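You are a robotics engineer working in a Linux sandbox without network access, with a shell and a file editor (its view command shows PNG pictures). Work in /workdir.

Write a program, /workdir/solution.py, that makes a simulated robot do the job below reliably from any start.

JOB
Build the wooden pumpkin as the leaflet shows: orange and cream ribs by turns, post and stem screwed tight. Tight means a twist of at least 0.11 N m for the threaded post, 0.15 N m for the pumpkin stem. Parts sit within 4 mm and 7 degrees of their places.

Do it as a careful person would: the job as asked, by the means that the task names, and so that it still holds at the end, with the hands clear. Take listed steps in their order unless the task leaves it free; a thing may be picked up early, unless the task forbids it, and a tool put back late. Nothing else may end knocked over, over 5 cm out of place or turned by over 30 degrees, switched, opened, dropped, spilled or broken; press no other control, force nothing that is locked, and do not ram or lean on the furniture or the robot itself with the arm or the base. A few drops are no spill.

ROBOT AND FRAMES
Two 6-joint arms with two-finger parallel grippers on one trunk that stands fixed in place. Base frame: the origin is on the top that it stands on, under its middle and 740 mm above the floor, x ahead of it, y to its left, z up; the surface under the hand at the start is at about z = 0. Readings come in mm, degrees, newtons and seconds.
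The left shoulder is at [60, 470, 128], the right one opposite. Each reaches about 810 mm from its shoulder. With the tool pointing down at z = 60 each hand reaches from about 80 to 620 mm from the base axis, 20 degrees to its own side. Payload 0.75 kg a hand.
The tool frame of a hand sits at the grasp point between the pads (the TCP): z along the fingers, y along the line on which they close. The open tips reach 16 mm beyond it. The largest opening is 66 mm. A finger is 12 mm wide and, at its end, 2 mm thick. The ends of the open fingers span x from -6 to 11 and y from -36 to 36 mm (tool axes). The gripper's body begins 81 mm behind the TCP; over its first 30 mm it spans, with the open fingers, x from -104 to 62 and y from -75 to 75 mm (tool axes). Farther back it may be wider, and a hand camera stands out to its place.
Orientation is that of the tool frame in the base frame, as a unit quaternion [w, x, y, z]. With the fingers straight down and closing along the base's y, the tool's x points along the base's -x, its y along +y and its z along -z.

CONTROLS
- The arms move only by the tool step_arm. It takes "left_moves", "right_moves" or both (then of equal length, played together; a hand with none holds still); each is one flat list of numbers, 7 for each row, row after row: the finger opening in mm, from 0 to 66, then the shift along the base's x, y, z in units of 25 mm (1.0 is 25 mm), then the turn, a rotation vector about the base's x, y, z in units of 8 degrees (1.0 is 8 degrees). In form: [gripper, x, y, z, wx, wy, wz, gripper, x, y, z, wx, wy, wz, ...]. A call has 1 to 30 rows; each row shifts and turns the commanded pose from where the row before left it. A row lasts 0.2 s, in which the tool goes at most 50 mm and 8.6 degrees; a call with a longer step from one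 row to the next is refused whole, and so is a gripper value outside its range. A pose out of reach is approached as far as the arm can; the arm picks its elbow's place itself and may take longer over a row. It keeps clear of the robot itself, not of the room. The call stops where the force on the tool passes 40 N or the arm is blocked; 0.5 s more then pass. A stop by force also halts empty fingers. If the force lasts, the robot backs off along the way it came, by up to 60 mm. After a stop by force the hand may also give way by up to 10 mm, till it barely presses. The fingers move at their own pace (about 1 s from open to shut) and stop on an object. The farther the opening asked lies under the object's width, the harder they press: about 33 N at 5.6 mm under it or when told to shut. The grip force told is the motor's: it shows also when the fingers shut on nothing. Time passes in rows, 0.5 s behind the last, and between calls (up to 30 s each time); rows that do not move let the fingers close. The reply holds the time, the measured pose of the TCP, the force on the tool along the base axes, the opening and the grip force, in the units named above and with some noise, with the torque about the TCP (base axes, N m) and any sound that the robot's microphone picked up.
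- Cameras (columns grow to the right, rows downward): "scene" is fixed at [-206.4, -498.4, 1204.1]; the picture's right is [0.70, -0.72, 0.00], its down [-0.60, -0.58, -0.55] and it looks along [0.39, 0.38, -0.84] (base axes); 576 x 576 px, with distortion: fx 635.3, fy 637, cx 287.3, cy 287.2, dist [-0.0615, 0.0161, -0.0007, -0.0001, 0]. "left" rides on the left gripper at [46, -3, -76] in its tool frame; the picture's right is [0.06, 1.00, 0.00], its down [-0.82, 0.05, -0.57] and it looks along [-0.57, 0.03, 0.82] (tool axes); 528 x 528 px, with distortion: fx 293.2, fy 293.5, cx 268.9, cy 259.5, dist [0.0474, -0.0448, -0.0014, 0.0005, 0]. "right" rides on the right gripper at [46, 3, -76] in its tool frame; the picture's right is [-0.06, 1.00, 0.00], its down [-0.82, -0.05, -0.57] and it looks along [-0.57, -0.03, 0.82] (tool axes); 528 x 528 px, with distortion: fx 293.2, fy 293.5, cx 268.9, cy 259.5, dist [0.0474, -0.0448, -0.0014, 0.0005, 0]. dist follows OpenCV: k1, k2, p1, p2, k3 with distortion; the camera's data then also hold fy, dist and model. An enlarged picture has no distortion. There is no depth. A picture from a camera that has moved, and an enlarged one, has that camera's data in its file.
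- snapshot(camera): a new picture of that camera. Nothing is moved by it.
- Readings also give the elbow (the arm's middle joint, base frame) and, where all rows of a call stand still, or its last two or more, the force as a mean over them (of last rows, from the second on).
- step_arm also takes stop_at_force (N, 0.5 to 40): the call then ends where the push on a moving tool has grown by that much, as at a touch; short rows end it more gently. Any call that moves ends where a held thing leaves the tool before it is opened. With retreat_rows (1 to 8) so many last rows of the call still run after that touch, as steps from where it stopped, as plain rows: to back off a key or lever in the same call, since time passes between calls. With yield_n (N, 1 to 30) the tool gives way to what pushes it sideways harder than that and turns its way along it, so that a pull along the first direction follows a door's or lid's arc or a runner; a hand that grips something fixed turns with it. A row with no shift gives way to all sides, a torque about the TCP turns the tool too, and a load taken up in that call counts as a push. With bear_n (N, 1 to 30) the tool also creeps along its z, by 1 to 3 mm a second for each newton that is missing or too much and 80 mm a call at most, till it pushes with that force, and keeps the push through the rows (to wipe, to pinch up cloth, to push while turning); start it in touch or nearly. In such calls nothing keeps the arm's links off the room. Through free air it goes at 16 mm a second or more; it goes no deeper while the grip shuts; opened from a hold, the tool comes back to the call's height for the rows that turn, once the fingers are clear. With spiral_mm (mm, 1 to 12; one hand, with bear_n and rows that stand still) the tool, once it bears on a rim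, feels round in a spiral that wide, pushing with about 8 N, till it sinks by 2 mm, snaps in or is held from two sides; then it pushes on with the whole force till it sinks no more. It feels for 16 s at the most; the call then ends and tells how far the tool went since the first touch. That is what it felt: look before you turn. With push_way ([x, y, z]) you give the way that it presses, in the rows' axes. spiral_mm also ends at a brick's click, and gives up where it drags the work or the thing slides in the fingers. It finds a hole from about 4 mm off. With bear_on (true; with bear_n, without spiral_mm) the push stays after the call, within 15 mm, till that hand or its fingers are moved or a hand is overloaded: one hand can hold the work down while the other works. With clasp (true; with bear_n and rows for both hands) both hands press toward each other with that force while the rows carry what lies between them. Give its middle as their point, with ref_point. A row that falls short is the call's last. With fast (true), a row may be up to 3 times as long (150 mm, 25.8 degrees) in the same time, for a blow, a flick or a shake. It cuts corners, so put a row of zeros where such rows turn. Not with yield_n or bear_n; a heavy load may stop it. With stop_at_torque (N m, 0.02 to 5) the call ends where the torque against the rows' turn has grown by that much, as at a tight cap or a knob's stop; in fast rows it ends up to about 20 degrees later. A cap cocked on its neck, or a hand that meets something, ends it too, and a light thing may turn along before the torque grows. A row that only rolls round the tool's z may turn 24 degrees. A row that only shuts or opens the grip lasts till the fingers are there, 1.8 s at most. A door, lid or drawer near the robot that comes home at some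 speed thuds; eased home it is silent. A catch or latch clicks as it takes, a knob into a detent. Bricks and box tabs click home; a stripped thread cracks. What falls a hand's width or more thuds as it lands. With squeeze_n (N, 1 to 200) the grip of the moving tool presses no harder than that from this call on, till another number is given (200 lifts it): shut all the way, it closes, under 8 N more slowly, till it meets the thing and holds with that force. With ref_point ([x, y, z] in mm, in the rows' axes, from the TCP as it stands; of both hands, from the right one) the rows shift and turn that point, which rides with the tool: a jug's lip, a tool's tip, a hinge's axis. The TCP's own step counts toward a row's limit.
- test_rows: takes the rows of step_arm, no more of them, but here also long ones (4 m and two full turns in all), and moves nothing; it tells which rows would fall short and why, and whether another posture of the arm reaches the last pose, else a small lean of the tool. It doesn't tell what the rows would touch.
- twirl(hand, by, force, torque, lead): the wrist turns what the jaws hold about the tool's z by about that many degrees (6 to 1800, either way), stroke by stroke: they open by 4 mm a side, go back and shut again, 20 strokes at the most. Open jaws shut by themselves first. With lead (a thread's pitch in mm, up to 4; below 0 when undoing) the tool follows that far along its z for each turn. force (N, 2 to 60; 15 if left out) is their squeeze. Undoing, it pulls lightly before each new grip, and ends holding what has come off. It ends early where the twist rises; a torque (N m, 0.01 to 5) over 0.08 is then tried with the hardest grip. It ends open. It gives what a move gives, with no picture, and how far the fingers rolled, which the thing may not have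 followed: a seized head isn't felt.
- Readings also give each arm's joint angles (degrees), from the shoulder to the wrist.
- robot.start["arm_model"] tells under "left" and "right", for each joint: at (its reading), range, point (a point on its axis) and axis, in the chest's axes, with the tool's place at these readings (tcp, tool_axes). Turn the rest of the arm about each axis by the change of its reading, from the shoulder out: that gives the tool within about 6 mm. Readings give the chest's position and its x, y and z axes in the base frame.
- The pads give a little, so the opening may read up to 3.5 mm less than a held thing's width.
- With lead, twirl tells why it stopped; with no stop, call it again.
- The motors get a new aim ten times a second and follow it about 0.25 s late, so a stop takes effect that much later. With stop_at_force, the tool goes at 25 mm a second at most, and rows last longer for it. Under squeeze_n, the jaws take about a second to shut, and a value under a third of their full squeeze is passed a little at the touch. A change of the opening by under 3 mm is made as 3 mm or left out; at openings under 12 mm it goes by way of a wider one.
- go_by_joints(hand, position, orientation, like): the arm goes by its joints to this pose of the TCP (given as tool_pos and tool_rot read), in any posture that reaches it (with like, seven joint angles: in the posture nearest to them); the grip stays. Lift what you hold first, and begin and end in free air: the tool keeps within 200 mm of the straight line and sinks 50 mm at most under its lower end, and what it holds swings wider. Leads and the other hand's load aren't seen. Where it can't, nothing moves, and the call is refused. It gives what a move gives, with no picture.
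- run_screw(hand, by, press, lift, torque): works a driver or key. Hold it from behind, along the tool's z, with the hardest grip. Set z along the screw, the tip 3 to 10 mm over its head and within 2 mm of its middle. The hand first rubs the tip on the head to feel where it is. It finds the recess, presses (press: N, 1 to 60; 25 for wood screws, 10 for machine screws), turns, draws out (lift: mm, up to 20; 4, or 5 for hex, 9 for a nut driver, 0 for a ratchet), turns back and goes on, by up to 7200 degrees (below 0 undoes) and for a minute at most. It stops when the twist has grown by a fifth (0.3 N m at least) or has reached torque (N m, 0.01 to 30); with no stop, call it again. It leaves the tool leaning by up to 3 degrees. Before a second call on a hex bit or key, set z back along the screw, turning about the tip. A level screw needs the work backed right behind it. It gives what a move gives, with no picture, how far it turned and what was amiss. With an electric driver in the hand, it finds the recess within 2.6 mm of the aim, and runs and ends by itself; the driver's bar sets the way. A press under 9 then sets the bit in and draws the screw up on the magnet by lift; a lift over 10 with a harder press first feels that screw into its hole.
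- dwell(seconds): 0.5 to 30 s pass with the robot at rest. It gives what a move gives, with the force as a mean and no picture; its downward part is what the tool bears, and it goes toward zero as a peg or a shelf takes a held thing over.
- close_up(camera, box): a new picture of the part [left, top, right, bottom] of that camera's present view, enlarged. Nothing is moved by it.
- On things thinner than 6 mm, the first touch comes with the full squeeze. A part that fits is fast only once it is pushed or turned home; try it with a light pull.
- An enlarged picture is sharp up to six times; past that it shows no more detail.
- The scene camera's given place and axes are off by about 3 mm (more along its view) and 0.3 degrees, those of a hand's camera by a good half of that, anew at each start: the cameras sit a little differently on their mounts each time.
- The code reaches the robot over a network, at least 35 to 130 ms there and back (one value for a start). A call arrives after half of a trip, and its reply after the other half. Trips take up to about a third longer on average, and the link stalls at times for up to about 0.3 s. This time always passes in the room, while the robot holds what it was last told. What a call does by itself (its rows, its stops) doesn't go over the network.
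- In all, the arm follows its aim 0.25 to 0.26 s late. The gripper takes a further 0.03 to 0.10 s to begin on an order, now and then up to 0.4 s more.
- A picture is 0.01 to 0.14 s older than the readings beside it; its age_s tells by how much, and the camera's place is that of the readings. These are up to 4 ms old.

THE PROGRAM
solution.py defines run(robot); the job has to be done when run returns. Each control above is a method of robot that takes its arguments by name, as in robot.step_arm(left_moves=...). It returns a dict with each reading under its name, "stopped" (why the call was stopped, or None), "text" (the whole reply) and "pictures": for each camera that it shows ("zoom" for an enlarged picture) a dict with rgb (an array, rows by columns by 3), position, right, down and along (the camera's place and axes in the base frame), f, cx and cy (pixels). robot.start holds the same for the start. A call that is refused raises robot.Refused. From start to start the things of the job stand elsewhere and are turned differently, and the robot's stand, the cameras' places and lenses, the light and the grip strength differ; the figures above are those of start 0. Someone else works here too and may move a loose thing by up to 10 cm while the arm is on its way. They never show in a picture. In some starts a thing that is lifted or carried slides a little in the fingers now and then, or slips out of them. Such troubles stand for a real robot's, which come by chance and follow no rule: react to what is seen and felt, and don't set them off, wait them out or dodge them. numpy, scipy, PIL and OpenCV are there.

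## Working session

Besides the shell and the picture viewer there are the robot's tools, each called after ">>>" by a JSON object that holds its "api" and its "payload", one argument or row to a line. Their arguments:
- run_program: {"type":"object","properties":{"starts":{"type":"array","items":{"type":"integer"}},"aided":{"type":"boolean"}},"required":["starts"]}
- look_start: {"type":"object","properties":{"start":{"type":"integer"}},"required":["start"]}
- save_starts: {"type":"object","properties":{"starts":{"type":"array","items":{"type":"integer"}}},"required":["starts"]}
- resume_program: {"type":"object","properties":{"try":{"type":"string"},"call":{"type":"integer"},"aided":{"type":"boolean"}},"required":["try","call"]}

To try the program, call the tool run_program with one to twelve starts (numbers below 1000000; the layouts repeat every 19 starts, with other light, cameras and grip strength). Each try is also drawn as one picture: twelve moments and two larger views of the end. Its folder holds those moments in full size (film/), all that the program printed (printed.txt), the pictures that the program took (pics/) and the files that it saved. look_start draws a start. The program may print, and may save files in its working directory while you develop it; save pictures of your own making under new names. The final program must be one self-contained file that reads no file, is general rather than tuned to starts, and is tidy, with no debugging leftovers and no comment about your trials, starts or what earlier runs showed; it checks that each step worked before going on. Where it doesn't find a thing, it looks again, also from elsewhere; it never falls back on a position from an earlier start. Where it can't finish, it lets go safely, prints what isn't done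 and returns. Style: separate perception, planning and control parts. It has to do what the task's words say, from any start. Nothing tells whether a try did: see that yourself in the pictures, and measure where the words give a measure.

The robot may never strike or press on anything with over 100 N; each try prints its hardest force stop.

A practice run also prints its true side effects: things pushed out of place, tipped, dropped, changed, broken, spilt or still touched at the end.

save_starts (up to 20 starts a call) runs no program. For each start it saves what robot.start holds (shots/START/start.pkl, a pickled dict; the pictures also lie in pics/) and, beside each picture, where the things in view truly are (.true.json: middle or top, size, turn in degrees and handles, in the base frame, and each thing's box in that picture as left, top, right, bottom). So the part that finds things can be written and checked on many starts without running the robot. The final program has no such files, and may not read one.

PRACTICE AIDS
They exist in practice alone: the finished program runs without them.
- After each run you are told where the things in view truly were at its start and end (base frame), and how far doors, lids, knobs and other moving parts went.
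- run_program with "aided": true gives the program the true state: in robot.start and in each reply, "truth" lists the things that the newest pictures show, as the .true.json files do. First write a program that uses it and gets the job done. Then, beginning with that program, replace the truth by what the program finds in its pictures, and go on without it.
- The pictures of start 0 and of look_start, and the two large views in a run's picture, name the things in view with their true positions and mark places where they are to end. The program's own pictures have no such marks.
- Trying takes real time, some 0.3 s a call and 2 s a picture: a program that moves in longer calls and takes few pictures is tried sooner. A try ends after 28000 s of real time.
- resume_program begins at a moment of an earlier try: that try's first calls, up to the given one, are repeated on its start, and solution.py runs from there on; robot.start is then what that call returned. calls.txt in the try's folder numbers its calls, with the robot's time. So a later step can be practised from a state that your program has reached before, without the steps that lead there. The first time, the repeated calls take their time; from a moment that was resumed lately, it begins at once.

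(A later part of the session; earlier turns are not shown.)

```bash
cd /workdir && grep -E "^\[15(7|8|9)[0-9] |^\[16[0-3][0-9] " runs/045_start6/log.txt | grep -v rims | cut -c1-210 | tail -n +12 | head -50; grep -E "^ *15(7[5-9]|8[0-5])" runs/045_start6/calls.txt | cut -c1-200
```

```text
[1583  1896s cpu 127] TROUBLE in pick : the right arm stopped: stopped in row 2 (right hand): the force on the tool passed its limit at 46 N (the readings are from after the stop); the commanded pose is now the
[1583  1896s cpu 127] recover
[1583  1896s cpu 127] withdraw left
[1583  1896s cpu 127] withdraw right
[1584  1898s cpu 127] NOTE step_arm stops so far : 1, the hardest at 46 N
[1585  1900s cpu 127] NOTE step_arm stops so far : 1, the hardest at 46 N
[1586  1901s cpu 127] NOTE go_by_joints stops so far : 1, the hardest at 46 N
[1587  1906s cpu 127] NOTE step_arm stops so far : 1, the hardest at 46 N
[1587  1906s cpu 127] take_stock
[1588  1906s cpu 128]   fit f1588_268 base:0.88 rib:0.81 rib:0.92 rib:0.94 rib:0.87 rib:0.87 rib:0.93 rib:0.91 rib:0.92 leaf:0.92 post:0.87 crown:0.86 stem:0.81 | base[-2.   1.5  0.  -0.  -0.   0.1] orange rib[
[1588  1906s cpu 128]    confirm ['scene'] base 0.88  [232.61 -75.76  24.  ] 0
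[1589  1906s cpu 128]   fit f1589_269 rack:0.95 | long rack[ 1.1 -2.9 -0.   0.   0.   0. ]
[1589  1906s cpu 128]    confirm ['scene'] long rack 0.95  [400.01 333.61  -0.  ] 0
[1590  1906s cpu 128]   fit f1590_270 rack:0.94 | short rack[ 0.3 -2.5 -0.   0.  -0.   0. ]
[1590  1906s cpu 128]    confirm ['scene'] short rack 0.94  [ 452.22 -289.4    -0.  ] 0
[1591  1906s cpu 128]   fit f1591_271 block:0.89 | leaf block[ 0.5 -2.3 -0.  -0.   0.   0. ]
[1591  1906s cpu 128]    confirm ['scene'] leaf block 0.89  [ 248.85 -295.98   -0.  ] 0
[1592  1906s cpu 128]   fit f1592_272 leaf:0.90 | leaf[ 0.3  0.   2.4 -0.   1.   0. ]
[1592  1906s cpu 128]    confirm ['scene'] leaf 0.87  [ 116.43 -290.14    3.  ] 90
[1592  1906s cpu 130]    ROUTE leaf [('right', 12.5, [6.0, -14.0, 10.0], 90), ('left', 2.4, [-2.0, 0.0, -3.0], 145), ('right', 1.4, [20.0, 0.0, 35.0], 20)]
[1592  1906s cpu 130] pick leaf
[1593  1912s cpu 130] NOTE step_arm stops so far : 1, the hardest at 46 N
[1594  1916s cpu 130] NOTE step_arm stops so far : 1, the hardest at 46 N
[1595  1916s cpu 130]   fit f1595_273 leaf:0.90 | leaf[-0.7  0.  -3.4  0.   0.2  0. ] right[-0.5 -0.5 -0.8 -0.4  0.2  0.2]
[1596  1918s cpu 130] NOTE step_arm stops so far : 1, the hardest at 46 N
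[1597  1923s cpu 130] NOTE step_arm stops so far : 1, the hardest at 46 N
[1598  1923s cpu 130]   fit f1598_274 leaf:0.87 | right[ 0.  -0.  -0.6 -0.3  0.   0. ]
[1599  1924s cpu 130] NOTE step_arm stops so far : 1, the hardest at 46 N
[1600  1925s cpu 130] NOTE step_arm stops so far : 1, the hardest at 46 N
[1601  1926s cpu 130] NOTE step_arm stops so far : 1, the hardest at 46 N
[1602  1927s cpu 130] NOTE step_arm stops so far : 1, the hardest at 46 N
[1603  1928s cpu 130] NOTE step_arm stops so far : 1, the hardest at 46 N
[1604  1929s cpu 130] NOTE step_arm stops so far : 1, the hardest at 46 N
[1605  1930s cpu 130] NOTE step_arm stops so far : 1, the hardest at 46 N
[1606  1931s cpu 130] NOTE step_arm stops so far : 1, the hardest at 46 N
[1607  1932s cpu 130] NOTE step_arm stops so far : 1, the hardest at 46 N
[1608  1933s cpu 130] NOTE step_arm stops so far : 1, the hardest at 46 N
[1609  1934s cpu 130] NOTE step_arm stops so far : 1, the hardest at 46 N
[1610  1935s cpu 130] NOTE step_arm stops so far : 1, the hardest at 46 N
[1611  1936s cpu 130] NOTE step_arm stops so far : 1, the hardest at 46 N
[1612  1937s cpu 130] NOTE step_arm stops so far : 1, the hardest at 46 N
[1612  1937s cpu 130]    took 12.0 24.7
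[1613  1938s cpu 130] NOTE step_arm stops so far : 1, the hardest at 46 N
[1614  1939s cpu 130] NOTE step_arm stops so far : 1, the hardest at 46 N
[1615  1940s cpu 130] NOTE step_arm stops so far : 1, the hardest at 46 N
[1616  1941s cpu 130] NOTE step_arm stops so far : 1, the hardest at 46 N
[1617  1942s cpu 130] NOTE step_arm stops so far : 1, the hardest at 46 N
[1618  1943s cpu 130] NOTE step_arm stops so far : 1, the hardest at 46 N
[1619  1944s cpu 130] NOTE step_arm stops so far : 1, the hardest at 46 N
[1619  1944s cpu 130] hand_over leaf
1575 1888.0 s close_up
1576 1889.8 s step_arm
1577 1890.8 s step_arm
1578 1891.7 s step_arm
1579 1892.7 s step_arm
1580 1893.7 s step_arm
1581 1894.6 s step_arm
1582 1895.6 s step_arm
1583 1896.5 s step_arm
1584 1898.3 s step_arm
1585 1900.0 s step_arm
```

```bash
cd /workdir && ls && wc -l src/*.py && cat mk.sh rep.sh ev.sh
```

```text
a10.py
a11.py
a12.py
a13.py
a14.py
a15.py
a16.py
a9.py
ba.py
dbg.py
dev.py
e1.py
e2.py
e3.py
ed.py
ev.sh
hull.npy
m.jpg
m.png
m1.py
m10.py
m11.py
m12.py
m13.py
m14.py
m15.py
m16.py
m17.py
m18.py
m19.py
m2.py
m20.py
m21.py
m22.py
m23.py
m24.py
m25.py
m3.py
m4.py
m5.py
m6.py
m7.py
m8.py
m9.py
mk.sh
mont.py
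o1.txt
o2.txt
old
p1.py
p2.py
p3.py
p4.py
p5.py
p6.py
p7.py
p8.py
p9.py
pics
plot.py
rep.sh
runs
shots
sl.py
solution.py
src
start0
tr.py
v
vlib.py
vs.py
x1.py
x10.py
x11.py
x12.py
x13.py
x14.py
x2.py
x3.py
x4.py
x5.py
x6.py
x7.py
x8.py
x9.py
xlib.py
    90 src/a_math.py
   155 src/b_shapes.py
    60 src/c_kit.py
   273 src/d_vision.py
   148 src/e_search.py
   164 src/f_world.py
   110 src/g_kinematics.py
   201 src/h_planning.py
   233 src/i_control.py
   296 src/j_eyes.py
   166 src/k_cell.py
   419 src/l_hands.py
   151 src/m_job.py
    12 src/z_run.py
  2478 total
#!/bin/bash
# build an experiment: library files + script
cat "$@" > /workdir/solution.py
#!/bin/bash
# short report of runs: rep.sh 033
for d in runs/$1_*; do f=$d/log.txt; [ -f $f ] || f=$d/printed.txt; echo "== $d: $(grep -c CHECKPOINT $f) steps; $(grep -E '^(BUILT|NOT DONE)' $f | cut -c1-80)"; grep -E "^Trouble|Traceback|Error|STOPPED|CROWN|SCREWED|hand_over|swivel|SPOT (left|right)" $f | sed -E 's/ +[0-9]+s cpu +[0-9]+\] +/] /' | cut -c1-150 | head -${2:-14}; done
#!/bin/bash
# events of a run: ev.sh 044_start5 [from-line-pattern]
grep -E "^Trouble|Traceback|Error|STOPPED|SPOT|ROUTE|CHECKPOINT|TROUBLE|hand_over|NOTE.*heard" runs/$1/log.txt | grep -v "^Trouble" | sed -E 's/ +[0-9]+s cpu +[0-9]+\] +/] /' | awk -v a=${2:-50} -v b=${3:-99999} '{n=$0; gsub(/^\[ */,"",n); n=n+0; if(n>=a && n<=b) print}' | cut -c1-${W:-175}
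```

```bash
cd /workdir && cat src/a_math.py src/b_shapes.py src/c_kit.py
```

```text
import copy
import heapq
import itertools
from collections import Counter, namedtuple
from functools import partial

import cv2
import numpy as np
from scipy.ndimage import maximum_filter, minimum_filter1d, uniform_filter
from scipy.optimize import least_squares, linear_sum_assignment
from scipy.spatial.transform import Rotation

# =====================================================================================
# Rigid motions. A pose is a 4 x 4 matrix; lengths are in mm, angles in degrees.
# =====================================================================================

DEG = np.pi / 180
UP = np.array([0.0, 0.0, 1.0])
TWIST_UNITS = np.array([1, 1, 1, DEG, DEG, DEG])


def pose(rotation=np.eye(3), place=(0, 0, 0)):
    result = np.eye(4)
    result[:3, :3] = rotation
    result[:3, 3] = place
    return result


def shift(x=0.0, y=0.0, z=0.0):
    return pose(place=(x, y, z))


def turn(x=0.0, y=0.0, z=0.0):
    """The turn by a rotation vector."""
    return pose(cv2.Rodrigues(np.array([x, y, z], float) * DEG)[0])


def from_twist(twist):
    return shift(*twist[:3]) @ turn(*twist[3:])


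def to_twist(motion):
    return np.r_[motion[:3, 3], Rotation.from_matrix(motion[:3, :3]).as_rotvec() / DEG]


def inverse(motion):
    return pose(motion[:3, :3].T, -motion[:3, :3].T @ motion[:3, 3])


def carry(motion, points):
    return np.asarray(points, float) @ motion[:3, :3].T + motion[:3, 3]


def unit(vectors):
    vectors = np.asarray(vectors, float)
    return vectors / (np.linalg.norm(vectors, axis=-1, keepdims=True) + 1e-12)


def length(vectors):
    return np.linalg.norm(vectors, axis=-1)


def squared_up(matrix):
    """The rotation nearest to a matrix of rounded axes."""
    u, _, vt = np.linalg.svd(matrix)
    return u @ vt


def bearing(vector):
    return np.arctan2(vector[1], vector[0]) / DEG


def wrap(angle, period=360.0):
    return (angle + period / 2) % period - period / 2


def angle_between(a, b):
    return np.arccos(np.clip(unit(a) @ unit(b), -1, 1)) / DEG


def tilt(motion):
    return angle_between(motion[:3, 2], UP)


def upright(motion, height=None):
    """The same pose stood upright, and at this height if one is given."""
    x, y, z = motion[:3, 3]
    return shift(x, y, z if height is None else height) @ turn(z=bearing(motion[:3, 0]))


# =====================================================================================
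# Shapes of the kit's parts
# =====================================================================================

class Section:
    """A flat outline with the signed distance to it (negative inside)."""
    MARGIN = 45.0

    def __init__(self, outline):
        outline = np.asarray(outline, float)
        self.step = max(0.25, np.ptp(outline, axis=0).max() / 600)
        self.low = outline.min(0) - self.MARGIN
        self.high = outline.max(0) + self.MARGIN
        columns, rows = np.ceil((self.high - self.low) / self.step).astype(int) + 1
        inside = np.zeros((rows, columns), np.uint8)
        cv2.fillPoly(inside, [np.round((outline - self.low) / self.step * 16).astype(np.int32)], 1, shift=4)
        self.field = self.step * (cv2.distanceTransform(1 - inside, cv2.DIST_L2, 5)
                                  - cv2.distanceTransform(inside, cv2.DIST_L2, 5) + inside)

    def distance(self, a, b):
        ca, cb = np.clip(a, self.low[0], self.high[0]), np.clip(b, self.low[1], self.high[1])
        rows = np.rint((cb - self.low[1]) / self.step).astype(int)
        columns = np.rint((ca - self.low[0]) / self.step).astype(int)
        near, beyond = self.field[rows, columns], np.hypot(a - ca, b - cb)
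        return np.where(beyond > 0, np.maximum(beyond + self.MARGIN, np.hypot(near, beyond)), near)


def along_outline(outline, spacing, closed=True):
    """Points spread along an anticlockwise outline, with its direction and outward normal there."""
    outline = np.asarray(outline, float)
    points, directions = [], []
    for start, end in zip(outline if closed else outline[:-1], np.roll(outline, -1, 0)):
        count = max(1, round(length(end - start) / spacing))
        points += [start + (end - start) * (k + 0.5) / count for k in range(count)]
        directions += [unit(end - start)] * count
    directions = np.array(directions)
    return np.array(points), directions, np.c_[directions[:, 1], -directions[:, 0]]


class Shape:
    """A solid as points on its edges. Each has a direction, the normals of two faces and a kind."""
    SMOOTH, SHARP, HOLE, OPENING = range(4)

    def __init__(self):
        self.points, self.directions, self.normal_a, self.normal_b = (np.zeros((0, 3)) for _ in range(4))
        self.kinds = np.zeros(0, int)
        self.skin = np.zeros((0, 3))
        self.facets = []

    def add_edges(self, points, directions, normal_a, normal_b, kind):
        for name, values in (("points", points), ("directions", directions),
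                             ("normal_a", normal_a), ("normal_b", normal_b)):
            setattr(self, name, np.r_[getattr(self, name), np.broadcast_to(values, points.shape)])
        self.kinds = np.r_[self.kinds, np.full(len(points), kind)]

    def add_hole(self, outline, place, spacing=2.0, kind=HOLE):
        """The rim of a dark hole, or of an opening that light may show through, in the xy plane of `place`."""
        points, directions, normals = along_outline(outline, spacing)
        raised = [np.c_[values, np.zeros(len(values))] for values in (points, directions, normals)]
        rotation = place[:3, :3].T
        self.add_edges(carry(place, raised[0]), raised[1] @ rotation, UP @ rotation,
                       raised[2] @ rotation, kind)

    def finish(self, corners):
        self.low, self.high = corners.min(0), corners.max(0)
        self.middle = (self.low + self.high) / 2
        self.radius = length(corners - self.middle).max()


class Prism(Shape):
    """An anticlockwise outline drawn out from `near` to `far`; `axes` are its two axes and the third one."""

    def __init__(self, outline, near, far, axes=np.eye(3), spacing=3.0):
        super().__init__()
        outline = np.asarray(outline, float)
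        self.section, self.axes, self.near, self.far = Section(outline), np.asarray(axes, float), near, far

        def place(flat, depth=0.0):
            return np.c_[flat, np.broadcast_to(depth, len(flat))] @ self.axes

        points, directions, normals = along_outline(outline, spacing)
        for depth, side in ((near, -1), (far, 1)):
            self.add_edges(place(points, depth), place(directions), side * self.axes[2], place(normals), self.SHARP)
        sides = unit(np.roll(outline, -1, 0) - outline)
        outward = np.c_[sides[:, 1], -sides[:, 0]]
        for part in np.arange(0.5, 2 * round((far - near) / 2 / spacing + 0.49)):
            depth = near + (far - near) * part / (2 * round((far - near) / 2 / spacing + 0.49))
            self.add_edges(place(outline, depth), self.axes[2], place(outward), place(np.roll(outward, 1, 0)),
                           self.SMOOTH)
        front, back = place(outline, near), place(outline, far)
        self.facets = [front[None], back[None], np.stack([front, np.roll(front, -1, 0), np.roll(back, -1, 0), back], 1)]
        grid = np.mgrid[tuple(slice(a, b, spacing) for a, b in zip(outline.min(0), outline.max(0)))].reshape(2, -1).T
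        self.skin = place(grid[self.section.distance(*grid.T) < -1.5], (near + far) / 2)
        self.finish(np.r_[front, back])

    def distance(self, points):
        a, b, c = np.moveaxis(points @ self.axes.T, -1, 0)
        flat, deep = self.section.distance(a, b), np.maximum(self.near - c, c - self.far)
        return np.where((flat > 0) & (deep > 0), np.hypot(flat, deep), np.maximum(flat, deep))


class Lathe(Shape):
    """A profile of (radius, height) points, from the bottom to the top, turned about z."""

    def __init__(self, profile, spacing=3.0, sides=48):
        super().__init__()
        profile = np.asarray(profile, float)
        self.section = Section(np.r_[profile, profile[::-1] * [-1, 1]])

        def spin(flat, angles):
            flat = np.atleast_2d(flat)[:, None]
            return np.stack(np.broadcast_arrays(flat[..., 0] * np.cos(angles), flat[..., 0] * np.sin(angles),
                                                flat[..., 1]), -1).reshape(-1, 3)

        angles = np.arange(sides) * 2 * np.pi / sides
        points, directions, normals = along_outline(profile, spacing, closed=False)
        self.add_edges(spin(points, angles), spin(directions, angles), spin(normals, angles - np.pi / sides),
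                       spin(normals, angles + np.pi / sides), self.SMOOTH)
        ways = unit(np.diff(profile, axis=0))
        outward = np.r_[[[0, -1]], np.c_[ways[:, 1], -ways[:, 0]], [[0, 1]]]
        for corner, below, above in zip(profile, outward, outward[1:]):
            count = max(16, round(2 * np.pi * corner[0] / spacing))
            ring = np.arange(count) * 2 * np.pi / count
            self.add_edges(spin(corner, ring), spin([1, 0], ring + np.pi / 2), spin(below, ring), spin(above, ring),
                           self.SHARP if below @ above < 0.5 else self.SMOOTH)
        rings = spin(profile, angles[::2]).reshape(len(profile), -1, 3)
        beside = np.roll(rings, -1, 1)
        self.facets = [rings, np.stack([rings[:-1], beside[:-1], beside[1:], rings[1:]], 2).reshape(-1, 4, 3)]
        self.skin = spin(points * [0.6, 1], angles[::8])
        self.finish(rings.reshape(-1, 3))

    def distance(self, points):
        return self.section.distance(np.hypot(points[..., 0], points[..., 1]), points[..., 2])


def rectangle(x0, x1, y0, y1):
    return np.array([(x0, y0), (x1, y0), (x1, y1), (x0, y1)], float)


def circle(radius, corners=24):
    angles = np.arange(corners) * 2 * np.pi / corners
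    return radius * np.c_[np.cos(angles), np.sin(angles)]


def rounded_block(size_x, size_y, height, corner=8.0):
    arcs = [np.sign(arc[1]) * [size_x / 2 - corner, size_y / 2 - corner] + arc
            for arc in (np.roll(circle(corner, 12), -3 * k, 0)[:4] for k in range(4))]
    return Prism(np.concatenate(arcs), 0, height, spacing=5.0)


def plate(outline, thickness, spacing):
    """A flat part that stands in its own xz plane."""
    return Prism(outline, -thickness / 2, thickness / 2, axes=[(1, 0, 0), (0, 0, 1), (0, -1, 0)], spacing=spacing)


# =====================================================================================
# The kit. Ribs and leaves have their origin on the tenon's shoulder and x pointing outward,
# the base has its origin in the middle of its top, and all else in the middle of its foot.
# =====================================================================================

BASE_TOP, SLOT_RADIUS, STUD_HEIGHT = 24.0, 70.0, 14.0
POST_WOOD, POST_HEIGHT = 126.0, 150.0
CROWN_SEAT, CROWN_HEIGHT, CROWN_RECESS, LEAF_RADIUS = 118.0, 21.0, 8.0, 21.0
RIB_TENON, LEAF_TENON = 16.0, 12.0
HOLDER_TOP, HOLDER_PITCH, POST_FOOT = 22.0, 44.0, 6.0
THREAD_TRAVEL, LEAFLET_HEIGHT = 5.5, 240.0
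POST_TWIST, STEM_TWIST = 0.11, 0.15

BASE = Lathe([(97.4, -BASE_TOP + 1), (97.4, 0)], spacing=5.0)
for _slot in range(8):
    BASE.add_hole(rectangle(SLOT_RADIUS - 14.3, SLOT_RADIUS + 14.3, -3.3, 3.3), turn(z=45 * _slot))
STUD = Lathe([(3.9, 0), (3.9, STUD_HEIGHT - 1), (2.9, STUD_HEIGHT)], spacing=1.5, sides=24)
POST = Lathe([(10, 0), (10, 23), (8.7, 28), (10, 33), (10, 88), (8.7, 93), (10, 98), (10, POST_WOOD)], spacing=2.0)
POST_STUD = Lathe([(3.9, POST_WOOD), (3.9, POST_HEIGHT - 1), (2.9, POST_HEIGHT)], spacing=1.5, sides=24)
CROWN = Lathe([(25.5, CROWN_RECESS), (25.5, 0), (27.5, 0), (28.9, 1.4), (28.9, CROWN_HEIGHT - 1.2),
               (27.7, CROWN_HEIGHT)], spacing=2.0)
for _face in (shift(z=CROWN_HEIGHT - 0.8), shift(z=CROWN_RECESS) @ turn(x=180)):
    CROWN.add_hole(circle(4.6), _face, kind=Shape.OPENING)
    for _slot in range(2):
        CROWN.add_hole(rectangle(LEAF_RADIUS - 4.9, LEAF_RADIUS + 4.9, -2.8, 2.8), _face @ turn(z=180 * _slot),
                       spacing=1.0, kind=Shape.OPENING)
STEM = Lathe([(12.2, 0), (12.2, 11), (10.3, 28), (7.8, 44)], spacing=1.5)
RIB = plate([
    (13, -15.6), (13.9, -14.7), (13.9, 0.2), (22.1, 6), (29.1, 13.4), (34.6, 22.1), (38.7, 31.6), (41.4, 41.3),
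    (42.7, 51.5), (42.9, 61.8), (41.9, 72.1), (39.7, 82), (36.1, 91.6), (31.3, 100.4), (25, 108.3), (17.9, 115),
    (9.5, 120.6), (0, 125), (-10, 127.5), (-20.3, 127.8), (-30, 124.4), (-36.6, 115.8), (-46.9, 115.8),
    (-46.9, 123.2), (-49, 125.8), (-56, 125.8), (-56, 100.4), (-35, 102.8), (-25.2, 103.5), (-14.5, 103),
    (-4.5, 100), (3.8, 93.8), (10.1, 85.1), (14.3, 75.2), (16.4, 64.9), (16.6, 54.1), (15.3, 43.4), (12.4, 32.8),
    (7.9, 22.8), (2.1, 13.6), (-5.1, 5.9), (-13.9, -0.3), (-13.9, -14.7), (-13, -15.6)], 6.0, spacing=2.5)
LEAF = plate([
    (3.5, -12), (4.5, -11), (4.5, 0), (6.6, 0), (15.1, 13.8), (18.3, 10.7), (21.6, 1.4), (26.2, 9.8), (25.8, 14.6),
    (35.7, 10.4), (37.6, 13.8), (49.2, 15.3), (41.4, 20.8), (41.2, 24.6), (32.1, 27.6), (43.6, 32.9), (41.2, 36),
    (45.6, 47.1), (34.1, 44.1), (31.3, 47.2), (24.7, 37.1), (22.9, 45.4), (19.4, 46), (14.5, 55.2), (11.3, 43.3),
    (7.7, 41.8), (10.9, 31.4), (6.1, 32.4), (-2.3, 28.9), (6.1, 24.6), (8.7, 21), (-3.9, 7.5), (-5.6, 0),
    (-4.5, 0), (-4.5, -11), (-3.5, -12)], 5.2, spacing=1.5)
LONG_RACK, SHORT_RACK = rounded_block(100, 220, HOLDER_TOP), rounded_block(100, 180, HOLDER_TOP)
LEAF_BLOCK = rounded_block(60, 90, HOLDER_TOP)


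# =====================================================================================
# The robot's links as balls (x, y, z, radius); those of the hand are in the tool frame
# =====================================================================================

OPEN, FINGERTIP_CORNERS = 66.0, ((-6, 0, 16), (6, 0, 16))
UPPER_ARM = np.array([(0, 0, z, 42) for z in (70, 120, 170, 220, 265)] + [(25, 0, 295, 42)], float)
FOREARM = np.array([(0, 0, 0, 46), (0, 0, 50, 42), (0, 0, 100, 36), (0, 0, 145, 36), (0, 0, 190, 40),
                    (0, 0, 240, 46), (0, 0, 295, 50)], float)
PALM = np.array([(0, 0, -170, 42), (-8, 0, -122, 36), (49, 0, -81, 18), (-58, 0, -124, 25),
                 *((-89, y, -113, 27) for y in (-10, 10)),
                 *((x, y, -88, 21) for x in (-15, 13) for y in (-63, -38, -13, 13, 38, 63))], float)
FINGER = np.array([(side * (6 + 0.33 * depth - radius), radius, 16 - depth, radius)
                   for depth, radius in ((1.5, 1.5), (6, 2.2), (11, 3.2), (17, 4.4), (24, 5.8), (33, 7.6), (44, 9.8),
                                         (57, 12.4), (75, 16)) for side in (-1, 0, 1)])
```

```bash
cd /workdir && cat src/d_vision.py src/e_search.py
```

```text
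# =====================================================================================
# Perception: pictures, and fitting shapes to their edges
# =====================================================================================

class Frame:
    """A pose that rides on a parent frame."""

    def __init__(self, local, parent=None):
        self.local, self.parent = local, parent

    def world(self):
        return self.local if self.parent is None else self.parent.world() @ self.local

    def put(self, place):
        self.local = place if self.parent is None else inverse(self.parent.world()) @ place

    def attach(self, parent):
        place, self.parent = self.world(), parent
        self.put(place)

    def chain(self):
        return [self] + ([] if self.parent is None else self.parent.chain())


class Body:
    """A shape of one material on a frame."""

    def __init__(self, shape, frame, material=None):
        self.shape, self.frame, self.material = shape, frame, material

    def world(self):
        return self.frame.world()


def picture_pose(picture):
    return pose(squared_up(np.c_[picture["right"], picture["down"], picture["along"]]), picture["position"])


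def sample(image, pixels):
    """The values of an image at any array of pixels."""
    count = pixels.size // 2
    grid = np.zeros((count // 64 + 1, 64, 2), np.float32)
    grid.reshape(-1, 2)[:count] = pixels.reshape(-1, 2)
    values = cv2.remap(image, grid, None, cv2.INTER_LINEAR, borderMode=cv2.BORDER_REPLICATE)
    return values.reshape(-1, *image.shape[2:])[:count].reshape(pixels.shape[:-1] + image.shape[2:])


class View:
    """One picture, its lens, and the frame of the camera that took it."""
    GREY = np.array([0.13, -0.06])
    COLOURS = {"table": (0, 0, 0), "paper": (0.35, 0.14, -0.09), "pine": (0, 0.31, -0.36), "cream": (0, 0.25, -0.29),
               "walnut": (-0.35, 0.41, -0.35), "bark": (-0.5, 0.34, -0.42), "orange": (-0.4, 0.69, -0.71),
               "green": (-0.45, 0.03, -0.49)}

    def __init__(self, picture, frame, table_colour=None):
        self.rgb, self.frame = picture["rgb"], frame
        self.size = np.array(self.rgb.shape[1::-1])
        self.focal = np.array([picture["f"], picture.get("fy", picture["f"])], float)
        self.centre = np.array([picture["cx"], picture["cy"]], float)
        self.distortion = np.array(picture.get("dist", np.zeros(5)), float)
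        logs = np.log(cv2.GaussianBlur(self.rgb.astype(np.float32), (0, 0), 0.6) + 10)
        red, green, blue = np.moveaxis(logs, -1, 0)
        self.features = np.dstack([0.35 * red + 0.5 * green + 0.15 * blue, red - green, blue - green])
        self.table_colour = self.find_table_colour() if table_colour is None else table_colour
        self.masks = {}

    def find_table_colour(self):
        """Lightness, redness and blueness of the table top, against which all colours are judged."""
        pixels = self.project(np.mgrid[60:560:10, -560:560:10, 0:1].reshape(3, -1).T)
        colours = sample(self.features, pixels[self.contains(pixels)])
        coolness = colours[:, 2] - colours[:, 1]
        return np.median(colours[coolness >= np.percentile(coolness, 90) - 0.08], 0)

    def mask(self, material):
        """How much each pixel looks like this material, from 0 to 1."""
        if material not in self.masks:
            colour = np.array(self.COLOURS[material])
            hue, depth = unit(colour[1:] - self.GREY), length(colour[1:] - self.GREY)
            scales = np.array([[1 / 0.45, 0, 0], [0, *hue / (0.025 + 0.17 * depth)],
                               [0, *hue[::-1] * [-1, 1] / (0.027 + 0.05 * depth)]], np.float32)
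            apart = (((self.features - (self.table_colour + colour).astype(np.float32)) @ scales.T) ** 2).sum(-1)
            self.masks[material] = 1 / (1 + (apart / 5) ** 3)
        return self.masks[material]

    def eye(self):
        return self.frame.world()[:3, 3]

    def project(self, points, own=np.eye(4)):
        """The pixels of points given in the pose `own`."""
        seen = carry(inverse(self.frame.world()) @ own, points)
        flat = np.clip(seen[..., :2] / np.maximum(seen[..., 2:], 1e-3), -20, 20)
        if self.distortion.any():
            k1, k2, p1, p2, _ = self.distortion
            x, y = flat[..., 0], flat[..., 1]
            r2 = np.minimum(x * x + y * y, 1.7)
            flat = flat * (1 + r2 * (k1 + k2 * r2))[..., None] + np.stack(
                [2 * p1 * x * y + p2 * (r2 + 2 * x * x), p1 * (r2 + 2 * y * y) + 2 * p2 * x * y], -1)
        return flat * self.focal + self.centre

    def contains(self, pixels, border=3):
        return ((pixels >= border) & (pixels <= self.size - 1 - border)).all(-1)

    def scale(self, point):
        """Pixels to the millimetre at a point."""
        return self.focal[0] / max(carry(inverse(self.frame.world()), point)[2], 1.0)

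    def covered(self, bodies=(), balls=()):
        """Which pixels show one of these bodies or balls (x, y, z, radius)."""
        result = np.zeros(self.rgb.shape[:2], np.uint8)
        ahead = inverse(self.frame.world())
        for body in bodies:
            if carry(ahead @ body.world(), body.shape.middle)[2] > body.shape.radius / 2:
                for facet in itertools.chain(*(self.project(group, body.world()) for group in body.shape.facets)):
                    cv2.fillPoly(result, [np.round(facet).astype(np.int32)], 1)
        for *middle, radius in balls:
            if carry(ahead, middle)[2] > 1.2 * radius:
                cv2.circle(result, np.round(self.project(middle)).astype(int), round(radius * self.scale(middle)), 1, -1)
        return result > 0


class Blockers:
    """The bodies, and the balls (x, y, z, radius) of the arms, that may stand in a camera's way."""

    def __init__(self, bodies=(), balls=np.zeros((0, 4))):
        self.bodies, self.balls = bodies, balls

    def hide(self, points, eye, owner=None, margin=1.0):
        balls = self.balls[length(self.balls[:, :3] - eye) > self.balls[:, 3] + 4]
        middles, rays = balls[:, :3] - eye, points - eye
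        along = np.clip(unit(rays) @ middles.T, 0, length(rays)[:, None])
        apart = (middles ** 2).sum(1) + along * (along - 2 * unit(rays) @ middles.T)
        result = (apart < (balls[:, 3] + margin) ** 2).any(1)
        for body in self.bodies:
            shape, into = body.shape, inverse(body.world())
            grow = -0.6 if body is owner else margin
            starts = carry(into, points)
            ways = carry(into, eye) - starts
            ways = np.where(np.abs(ways) < 1e-6, 1e-6, ways)
            one, other = (shape.low - grow - starts) / ways, (shape.high + grow - starts) / ways
            enter = np.maximum(np.minimum(one, other).max(1), (0 if body is owner else 4 * margin) / length(ways))
            leave = np.minimum(np.maximum(one, other).min(1), 1)
            crossing = np.flatnonzero((enter < leave) & ~result)
            if len(crossing):
                steps = enter[crossing, None] + (leave - enter)[crossing, None] * np.linspace(0.02, 0.98, 24)
                inside = shape.distance(starts[crossing, None] + steps[..., None] * ways[crossing, None]) < grow
                result[crossing] = inside.any(1)
        return result


def edges_seen(shape, eye):
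    """The edge points that face an eye, given in the shape's frame; the ways out across them; the outer ones."""
    toward = unit(eye - shape.points)
    facing_a, facing_b = (shape.normal_a * toward).sum(1), (shape.normal_b * toward).sum(1)
    rim = shape.kinds >= Shape.HOLE
    outer = ~rim & ((facing_a > 0) != (facing_b > 0))
    crease = (shape.kinds == Shape.SHARP) & (np.minimum(facing_a, facing_b) > 0.2)
    index = np.flatnonzero((outer | crease | (rim & (facing_a > 0.15)))
                           & (np.abs((shape.directions * toward).sum(1)) < 0.97))
    outward = shape.normal_b[index] + shape.normal_a[index] * ~rim[index, None]
    across = unit(np.cross(shape.directions[index], toward[index]))
    return index, across * np.where((across * outward).sum(1) < 0, -1, 1)[:, None], outer[index]


class Contour:
    """The edge points of a body that one view should show, and where the picture has them."""
    STEP = 0.5

    def __init__(self, body, view, blockers):
        self.body, self.view = body, view
        shape, own = body.shape, body.world()
        index, across, outer = edges_seen(shape, carry(inverse(own), view.eye()))
        lifted = shape.points[index] + 1.5 * (shape.kinds[index, None] >= Shape.HOLE) * shape.normal_a[index]
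        shown = view.contains(view.project(shape.points[index], own))
        shown[shown] = ~blockers.hide(carry(own, lifted[shown]), view.eye(), owner=body)
        self.index, self.across, self.outer = index[shown], across[shown], outer[shown]
        self.points, self.directions = shape.points[self.index], shape.directions[self.index]
        self.dark, self.rim = shape.kinds[self.index] == Shape.HOLE, shape.kinds[self.index] >= Shape.HOLE
        self.scale = view.scale(carry(own, shape.middle))
        self.tolerance = max(1.3, 0.5 * self.scale, view.focal[0] / 1500)

    def match(self, millimetres):
        """Look across each edge point, this far to either side, for the edge in the picture."""
        view, own = self.view, self.body.world()
        self.reach = reach = np.clip(millimetres * self.scale, 2, 40)
        pixels = view.project(self.points, own)
        ways = unit(view.project(self.points + 0.2 * self.directions, own) - pixels)
        normals = np.c_[ways[:, 1], -ways[:, 0]]
        normals *= np.sign(((view.project(self.points + 0.2 * self.across, own) - pixels) * normals).sum(1))[:, None]
        offsets = np.arange(-np.ceil(reach) - 2.5, np.ceil(reach) + 2.6, self.STEP)
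        lines = pixels[:, None] + offsets[:, None] * normals[:, None]
        profile = sum(sample(view.features, lines + side * ways[:, None]) for side in (-1.2, 0, 1.2)) / 3
        step = profile[:, 7:-3] - profile[:, 3:-7]
        contrast = np.where(self.dark[:, None], np.maximum(step[..., 0], 0), length(step * [1.0, 2.5, 1.5]))
        score = contrast / (contrast + 0.15)
        if self.body.material:
            likeness = sample(view.mask(self.body.material), lines)
            inside, outside = likeness[:, 1:-9], likeness[:, 9:-1]
            score *= np.where(self.rim[:, None], 0.4 + 0.6 * outside,
                              (0.3 + 0.7 * inside) * np.where(self.outer[:, None], 1 - 0.3 * outside, 0.7))
        offsets = offsets[5:-5]
        peak = np.zeros(contrast.shape, bool)
        peak[:, 1:-1] = (contrast[:, 1:-1] >= contrast[:, :-2]) & (contrast[:, 1:-1] > contrast[:, 2:])
        score *= peak & (contrast > 0.05)
        rows, best = np.arange(len(pixels)), np.argmax(score * np.exp(-0.7 * (offsets / reach) ** 2), 1)
        left, middle, right = (contrast[rows, np.clip(best + k, 0, len(offsets) - 1)] for k in (-1, 0, 1))
        nudge = np.clip(0.5 * (left - right) / np.minimum(left - 2 * middle + right, -1e-6), -0.5, 0.5)
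        self.normals, self.strength, self.contrast = normals, score[rows, best], middle
        self.found = pixels + normals * (offsets[best] + self.STEP * nudge)[:, None]

    def misses(self):
        return ((self.found - self.view.project(self.points, self.body.world())) * self.normals).sum(1)

    def hits(self):
        return (np.abs(self.misses()) < self.tolerance) & (self.strength > 0.12) & (self.contrast > 0.15 * self.rim)

    def slopes(self, frames):
        """How the edge points move across their edges, in pixels, as each of the frames shifts and turns."""
        camera, places = self.view.frame.world(), carry(self.body.world(), self.points)
        seen = carry(inverse(camera), places)
        scaled = self.normals * self.view.focal / seen[:, 2:]
        pull = np.c_[scaled, -(scaled * seen[:, :2]).sum(1) / seen[:, 2]] @ camera[:3, :3].T
        result = np.zeros((len(places), len(frames), 6))
        for k, frame in enumerate(frames):
            sign = (frame in self.body.frame.chain()) - (frame in self.view.frame.chain())
            if sign:
                own = frame.world()
                result[:, k] = sign * TWIST_UNITS * np.c_[pull @ own[:3, :3],
                                                          np.cross(places - own[:3, 3], pull) @ own[:3, :3]]
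        return result.reshape(len(places), -1)


class Fit:
    """Moves frames till the bodies' edges lie on the edges in all the views.

    `slacks` tells for each frame that may move how far off it may be, in mm and degrees of its own axes.
    `reach` is how many mm off the edges may be at first.
    """

    def __init__(self, views, bodies, slacks, blockers, reach=6.0):
        self.frames, self.starts = list(slacks), [frame.local for frame in slacks]
        self.changes = np.zeros((len(slacks), 6))
        self.prior = 1 / np.maximum(np.concatenate(list(slacks.values())), 1e-3) ** 2
        reaches = [0.8, 0.8]
        while reaches[0] < reach:
            reaches.insert(0, 1.5 * reaches[0])
        for count, reach in enumerate(reaches):
            if count % 3 == 0:
                contours = [Contour(body, view, blockers) for view in views for body in bodies]
                self.contours = [contour for contour in contours if len(contour.points)]
            for contour in self.contours:
                contour.match(reach)
            for share in (1.5, 1.0, 0.7):
                self._improve(share)

    def _improve(self, share):
        matrix, vector = np.diag(self.prior), -self.prior * self.changes.ravel()
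        for contour in self.contours:
            misses, slopes, limit = contour.misses(), contour.slopes(self.frames), share * contour.reach
            weights = 2 * contour.strength * np.maximum(1 - (misses / limit) ** 2, 0) ** 2 / max(1.0, limit / 2) ** 2
            matrix += slopes.T @ (weights[:, None] * slopes)
            vector += slopes.T @ (weights * misses)
        self.information = matrix
        self.changes += np.linalg.solve(matrix, vector).reshape(-1, 6)
        for frame, start, change in zip(self.frames, self.starts, self.changes):
            frame.local = start @ from_twist(change)

    def support(self, *bodies, view=None, rims=False):
        """The share of some bodies' outlines, or of their holes' rims, that lies on an edge; few points count less."""
        hits = np.concatenate([np.zeros(8)] + [c.hits()[c.rim if rims else c.outer] for c in self.contours
                                               if c.body in bodies and view in (None, c.view)])
        return hits.mean()


# =====================================================================================
# Perception: searching a picture for a thing by its colour and outline
# =====================================================================================

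def first(items):
    return items[0]


def ranked(scored):
    return sorted(scored, key=first, reverse=True)


def thinned(values, most):
    return values[np.linspace(0, len(values) - 1, min(most, len(values))).astype(int)]


class Search:
    """Rates poses of a frame by whether its bodies' colours show inside their outlines and not just outside."""

    def __init__(self, view, frame, bodies, unseen=None, taken=None):
        """`unseen` marks the pixels that an arm may cover, `taken` those that other things account for."""
        self.view, self.bodies, self.step = view, bodies, np.clip(bodies[0].shape.radius / 5, 4, 12)
        self.offsets = [inverse(frame.world()) @ body.world() for body in bodies]
        self.unseen = np.zeros(view.rgb.shape[:2], np.float32) if unseen is None else unseen.astype(np.float32)
        self.masks = {body.material: view.mask(body.material) * (1 if taken is None else ~taken) for body in bodies}

    def rate(self, places, blur):
        """Scores, up to 1, for poses that all look much the same from the camera; `blur` is their spacing."""
        view, typical, scores, weights = self.view, places[len(places) // 2], [], []
        for body, offset in zip(self.bodies, self.offsets):
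            shape, own = body.shape, typical @ offset
            index, across, outer = edges_seen(shape, carry(inverse(own), view.eye()))
            edge, across = thinned(shape.points[index[outer]], 40), thinned(across[outer], 40)
            margin = max(blur, 1.5 / view.scale(carry(own, shape.middle)))
            inside = np.r_[edge - min(margin, (shape.high - shape.low).min() / 2) * across, thinned(shape.skin, 20)]
            points = carry(offset, np.r_[inside, edge + 1.3 * margin * across])
            pixels = view.project(points @ np.swapaxes(places[:, :3, :3], 1, 2) + places[:, None, :3, 3])
            likeness = sample(self.masks[body.material], pixels)
            counts = view.contains(pixels, 0) * np.maximum(1 - sample(self.unseen, pixels), likeness)
            means = [(likeness * counts)[:, part].sum(1) / (0.75 * counts[:, part].sum(1) + 0.25 * count)
                     for part, count in ((slice(len(inside)), len(inside)), (slice(len(inside), None), len(edge) + 1))]
            scores.append(means[0] * (1 - means[1]))
            weights.append(np.sqrt(shape.radius))
        return np.average(scores, 0, weights)

    def on_ground(self, rests, area):
        """Scores and poses, best first, among the poses `rests` moved about an area: its middle and half sizes."""
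        view, body, spots, found = self.view, self.bodies[0], ground_spots(*area, self.step), []
        middle = carry(rests[0] @ self.offsets[0], body.shape.middle)
        width = int(np.clip(1.2 * body.shape.radius * view.scale(spots.mean(0)), 3, 99))
        pixels = view.project(spots + middle * UP)
        likely = sample(cv2.blur(self.masks[body.material], (width, width)), pixels) > 0.08
        spots = spots[likely & view.contains(pixels, -width)]
        tiles = np.round(spots[:, :2] / (0.3 * view.eye()[2]))
        for tile in np.unique(tiles, axis=0):
            near = spots[(tiles == tile).all(1)]
            for rest in rests:
                places = np.repeat(rest[None], len(near), 0)
                places[:, :3, 3] += near
                scores = self.rate(places, 0.6 * self.step)
                found.append((scores.max(), places[scores.argmax()]))
        return ranked(found)


def in_the_air(searches, area, height=220):
    """Poses at any height and of any turn that put a body where all the views may have its colour; best first."""
    body, step = searches[0].bodies[0], searches[0].step / 2
    shape, (middle, half_sizes) = body.shape, area
    low, high = np.r_[np.subtract(middle, half_sizes), -2 * step], np.r_[np.add(middle, half_sizes), height]
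    grid = np.moveaxis(np.mgrid[tuple(slice(a, b, step) for a, b in zip(low, high))], 0, -1)
    seen, allowed = 0, grid[..., 2] > 0
    for search in searches:
        pixels = search.view.project(grid)
        inside = search.view.contains(pixels, 0)
        likeness = sample(search.masks[body.material], pixels) * inside
        seen = np.maximum(seen, likeness)
        allowed = allowed * np.maximum(likeness, 0.6 * np.maximum(sample(search.unseen, pixels), ~inside))
    hull = uniform_filter(maximum_filter(seen * allowed, 2), 3)
    dense = uniform_filter(hull, int(1.2 * shape.radius / step), mode="constant")[::2, ::2, ::2]
    spots = 2 * np.array(np.unravel_index(np.argsort(-dense, axis=None)[:2000], dense.shape)).T
    border = int(shape.radius / step) + 2
    hull, found = np.pad(hull, border), []
    strides, skin = np.array(hull.strides) // hull.itemsize, thinned(shape.skin, 40) - shape.middle
    for turned in Rotation.random(5000, random_state=0).as_matrix():
        scores = hull.ravel()[((spots + border) @ strides)[:, None] + np.round(skin @ turned.T / step).astype(int) @ strides]
        best = scores.mean(1).argmax()
        found.append((scores[best].mean(), pose(turned, low + step * spots[best]) @ shift(*-shape.middle)))
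    return ranked(found)


def polish(searches, place, steps, pivot=np.eye(4), rounds=3):
    """Improve a pose by ever smaller `steps` along and about the axes of `pivot`, a pose in its own frame."""
    steps = np.array(steps, float)
    twists = np.array(list(itertools.product(*((-1, 0, 1) if step else (0,) for step in steps))))
    for _ in range(rounds):
        moves = np.array([pivot @ from_twist(twist * steps) @ inverse(pivot) for twist in twists])
        for _ in range(4):
            scores = np.mean([search.rate(place @ moves, 0.7 * steps[:3].max()) for search in searches], 0)
            if scores.max() <= scores[len(moves) // 2]:
                break
            place = place @ moves[scores.argmax()]
        steps /= 2
    return scores.max(), place


def distinct(places):
    """These poses without those that are nearly the same as an earlier one."""
    return [place for count, place in enumerate(places)
            if all(length(to_twist(inverse(other) @ place)) > 6 for other in places[:count])]


def ground_spots(middle, half_sizes, step):
    xs, ys = (np.arange(-(half // step), half // step + 1) * step + at for at, half in zip(middle, half_sizes))
    return np.stack(np.broadcast_arrays(xs[:, None], ys, 0.0), -1).reshape(-1, 3)


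def slots_found(views, blockers, place, radius, heights, count):
    """A pose turned the least way about its z that puts its x axis on one of `count` evenly spread holes."""
    angles, height = np.arange(0, 360, 1.0), max(heights, key=lambda height: height * place[2, 2])
    ring = np.c_[np.cos(angles * DEG), np.sin(angles * DEG), 0 * angles]
    points = carry(place, np.array([ring * radius * part + height * UP for part in (0.88, 1, 1.12)]))
    odd = np.zeros(points.shape[:2])
    for view in views:
        pixels = view.project(points)
        colours = sample(view.features, pixels)
        around = np.median([np.roll(colours, round(by / radius), 1) for by in np.linspace(-700, 700, 9)], 0)
        shown = view.contains(pixels) & ~blockers.hide(points[1] + 2 * UP, view.eye())
        odd += np.minimum(length(colours - around), 0.6) * shown
    folded = odd.mean(0).reshape(count, -1).mean(0)
    best = np.argmax(sum(np.roll(folded, by) for by in range(-int(160 / radius), int(160 / radius) + 1)))
    return place @ turn(z=wrap(best, 360 / count))


def find_leaflet(view, unseen):
    """The outline of all the ground that the leaflet covers in this view, if it shows."""
    step = 5.0
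    spots = ground_spots((550, 0), (200, 500), step)
    pixels = view.project(spots)
    light = view.features[..., 0] > view.table_colour[0] + 0.1
    paper = (sample(view.mask("paper") * (light & ~unseen), pixels) > 0.5) & view.contains(pixels)
    paper = paper.reshape(len(np.unique(spots[:, 0])), -1).astype(np.uint8)
    count, labels, sizes, _ = cv2.connectedComponentsWithStats(cv2.morphologyEx(paper, cv2.MORPH_OPEN, np.ones((4, 4))))
    large = [k for k in range(1, count) if sizes[k, cv2.CC_STAT_AREA] * step ** 2 > 3000]
    if not large:
        return None
    return cv2.convexHull(spots[np.isin(labels, large).ravel(), :2].astype(np.float32))[:, 0].astype(float)
```

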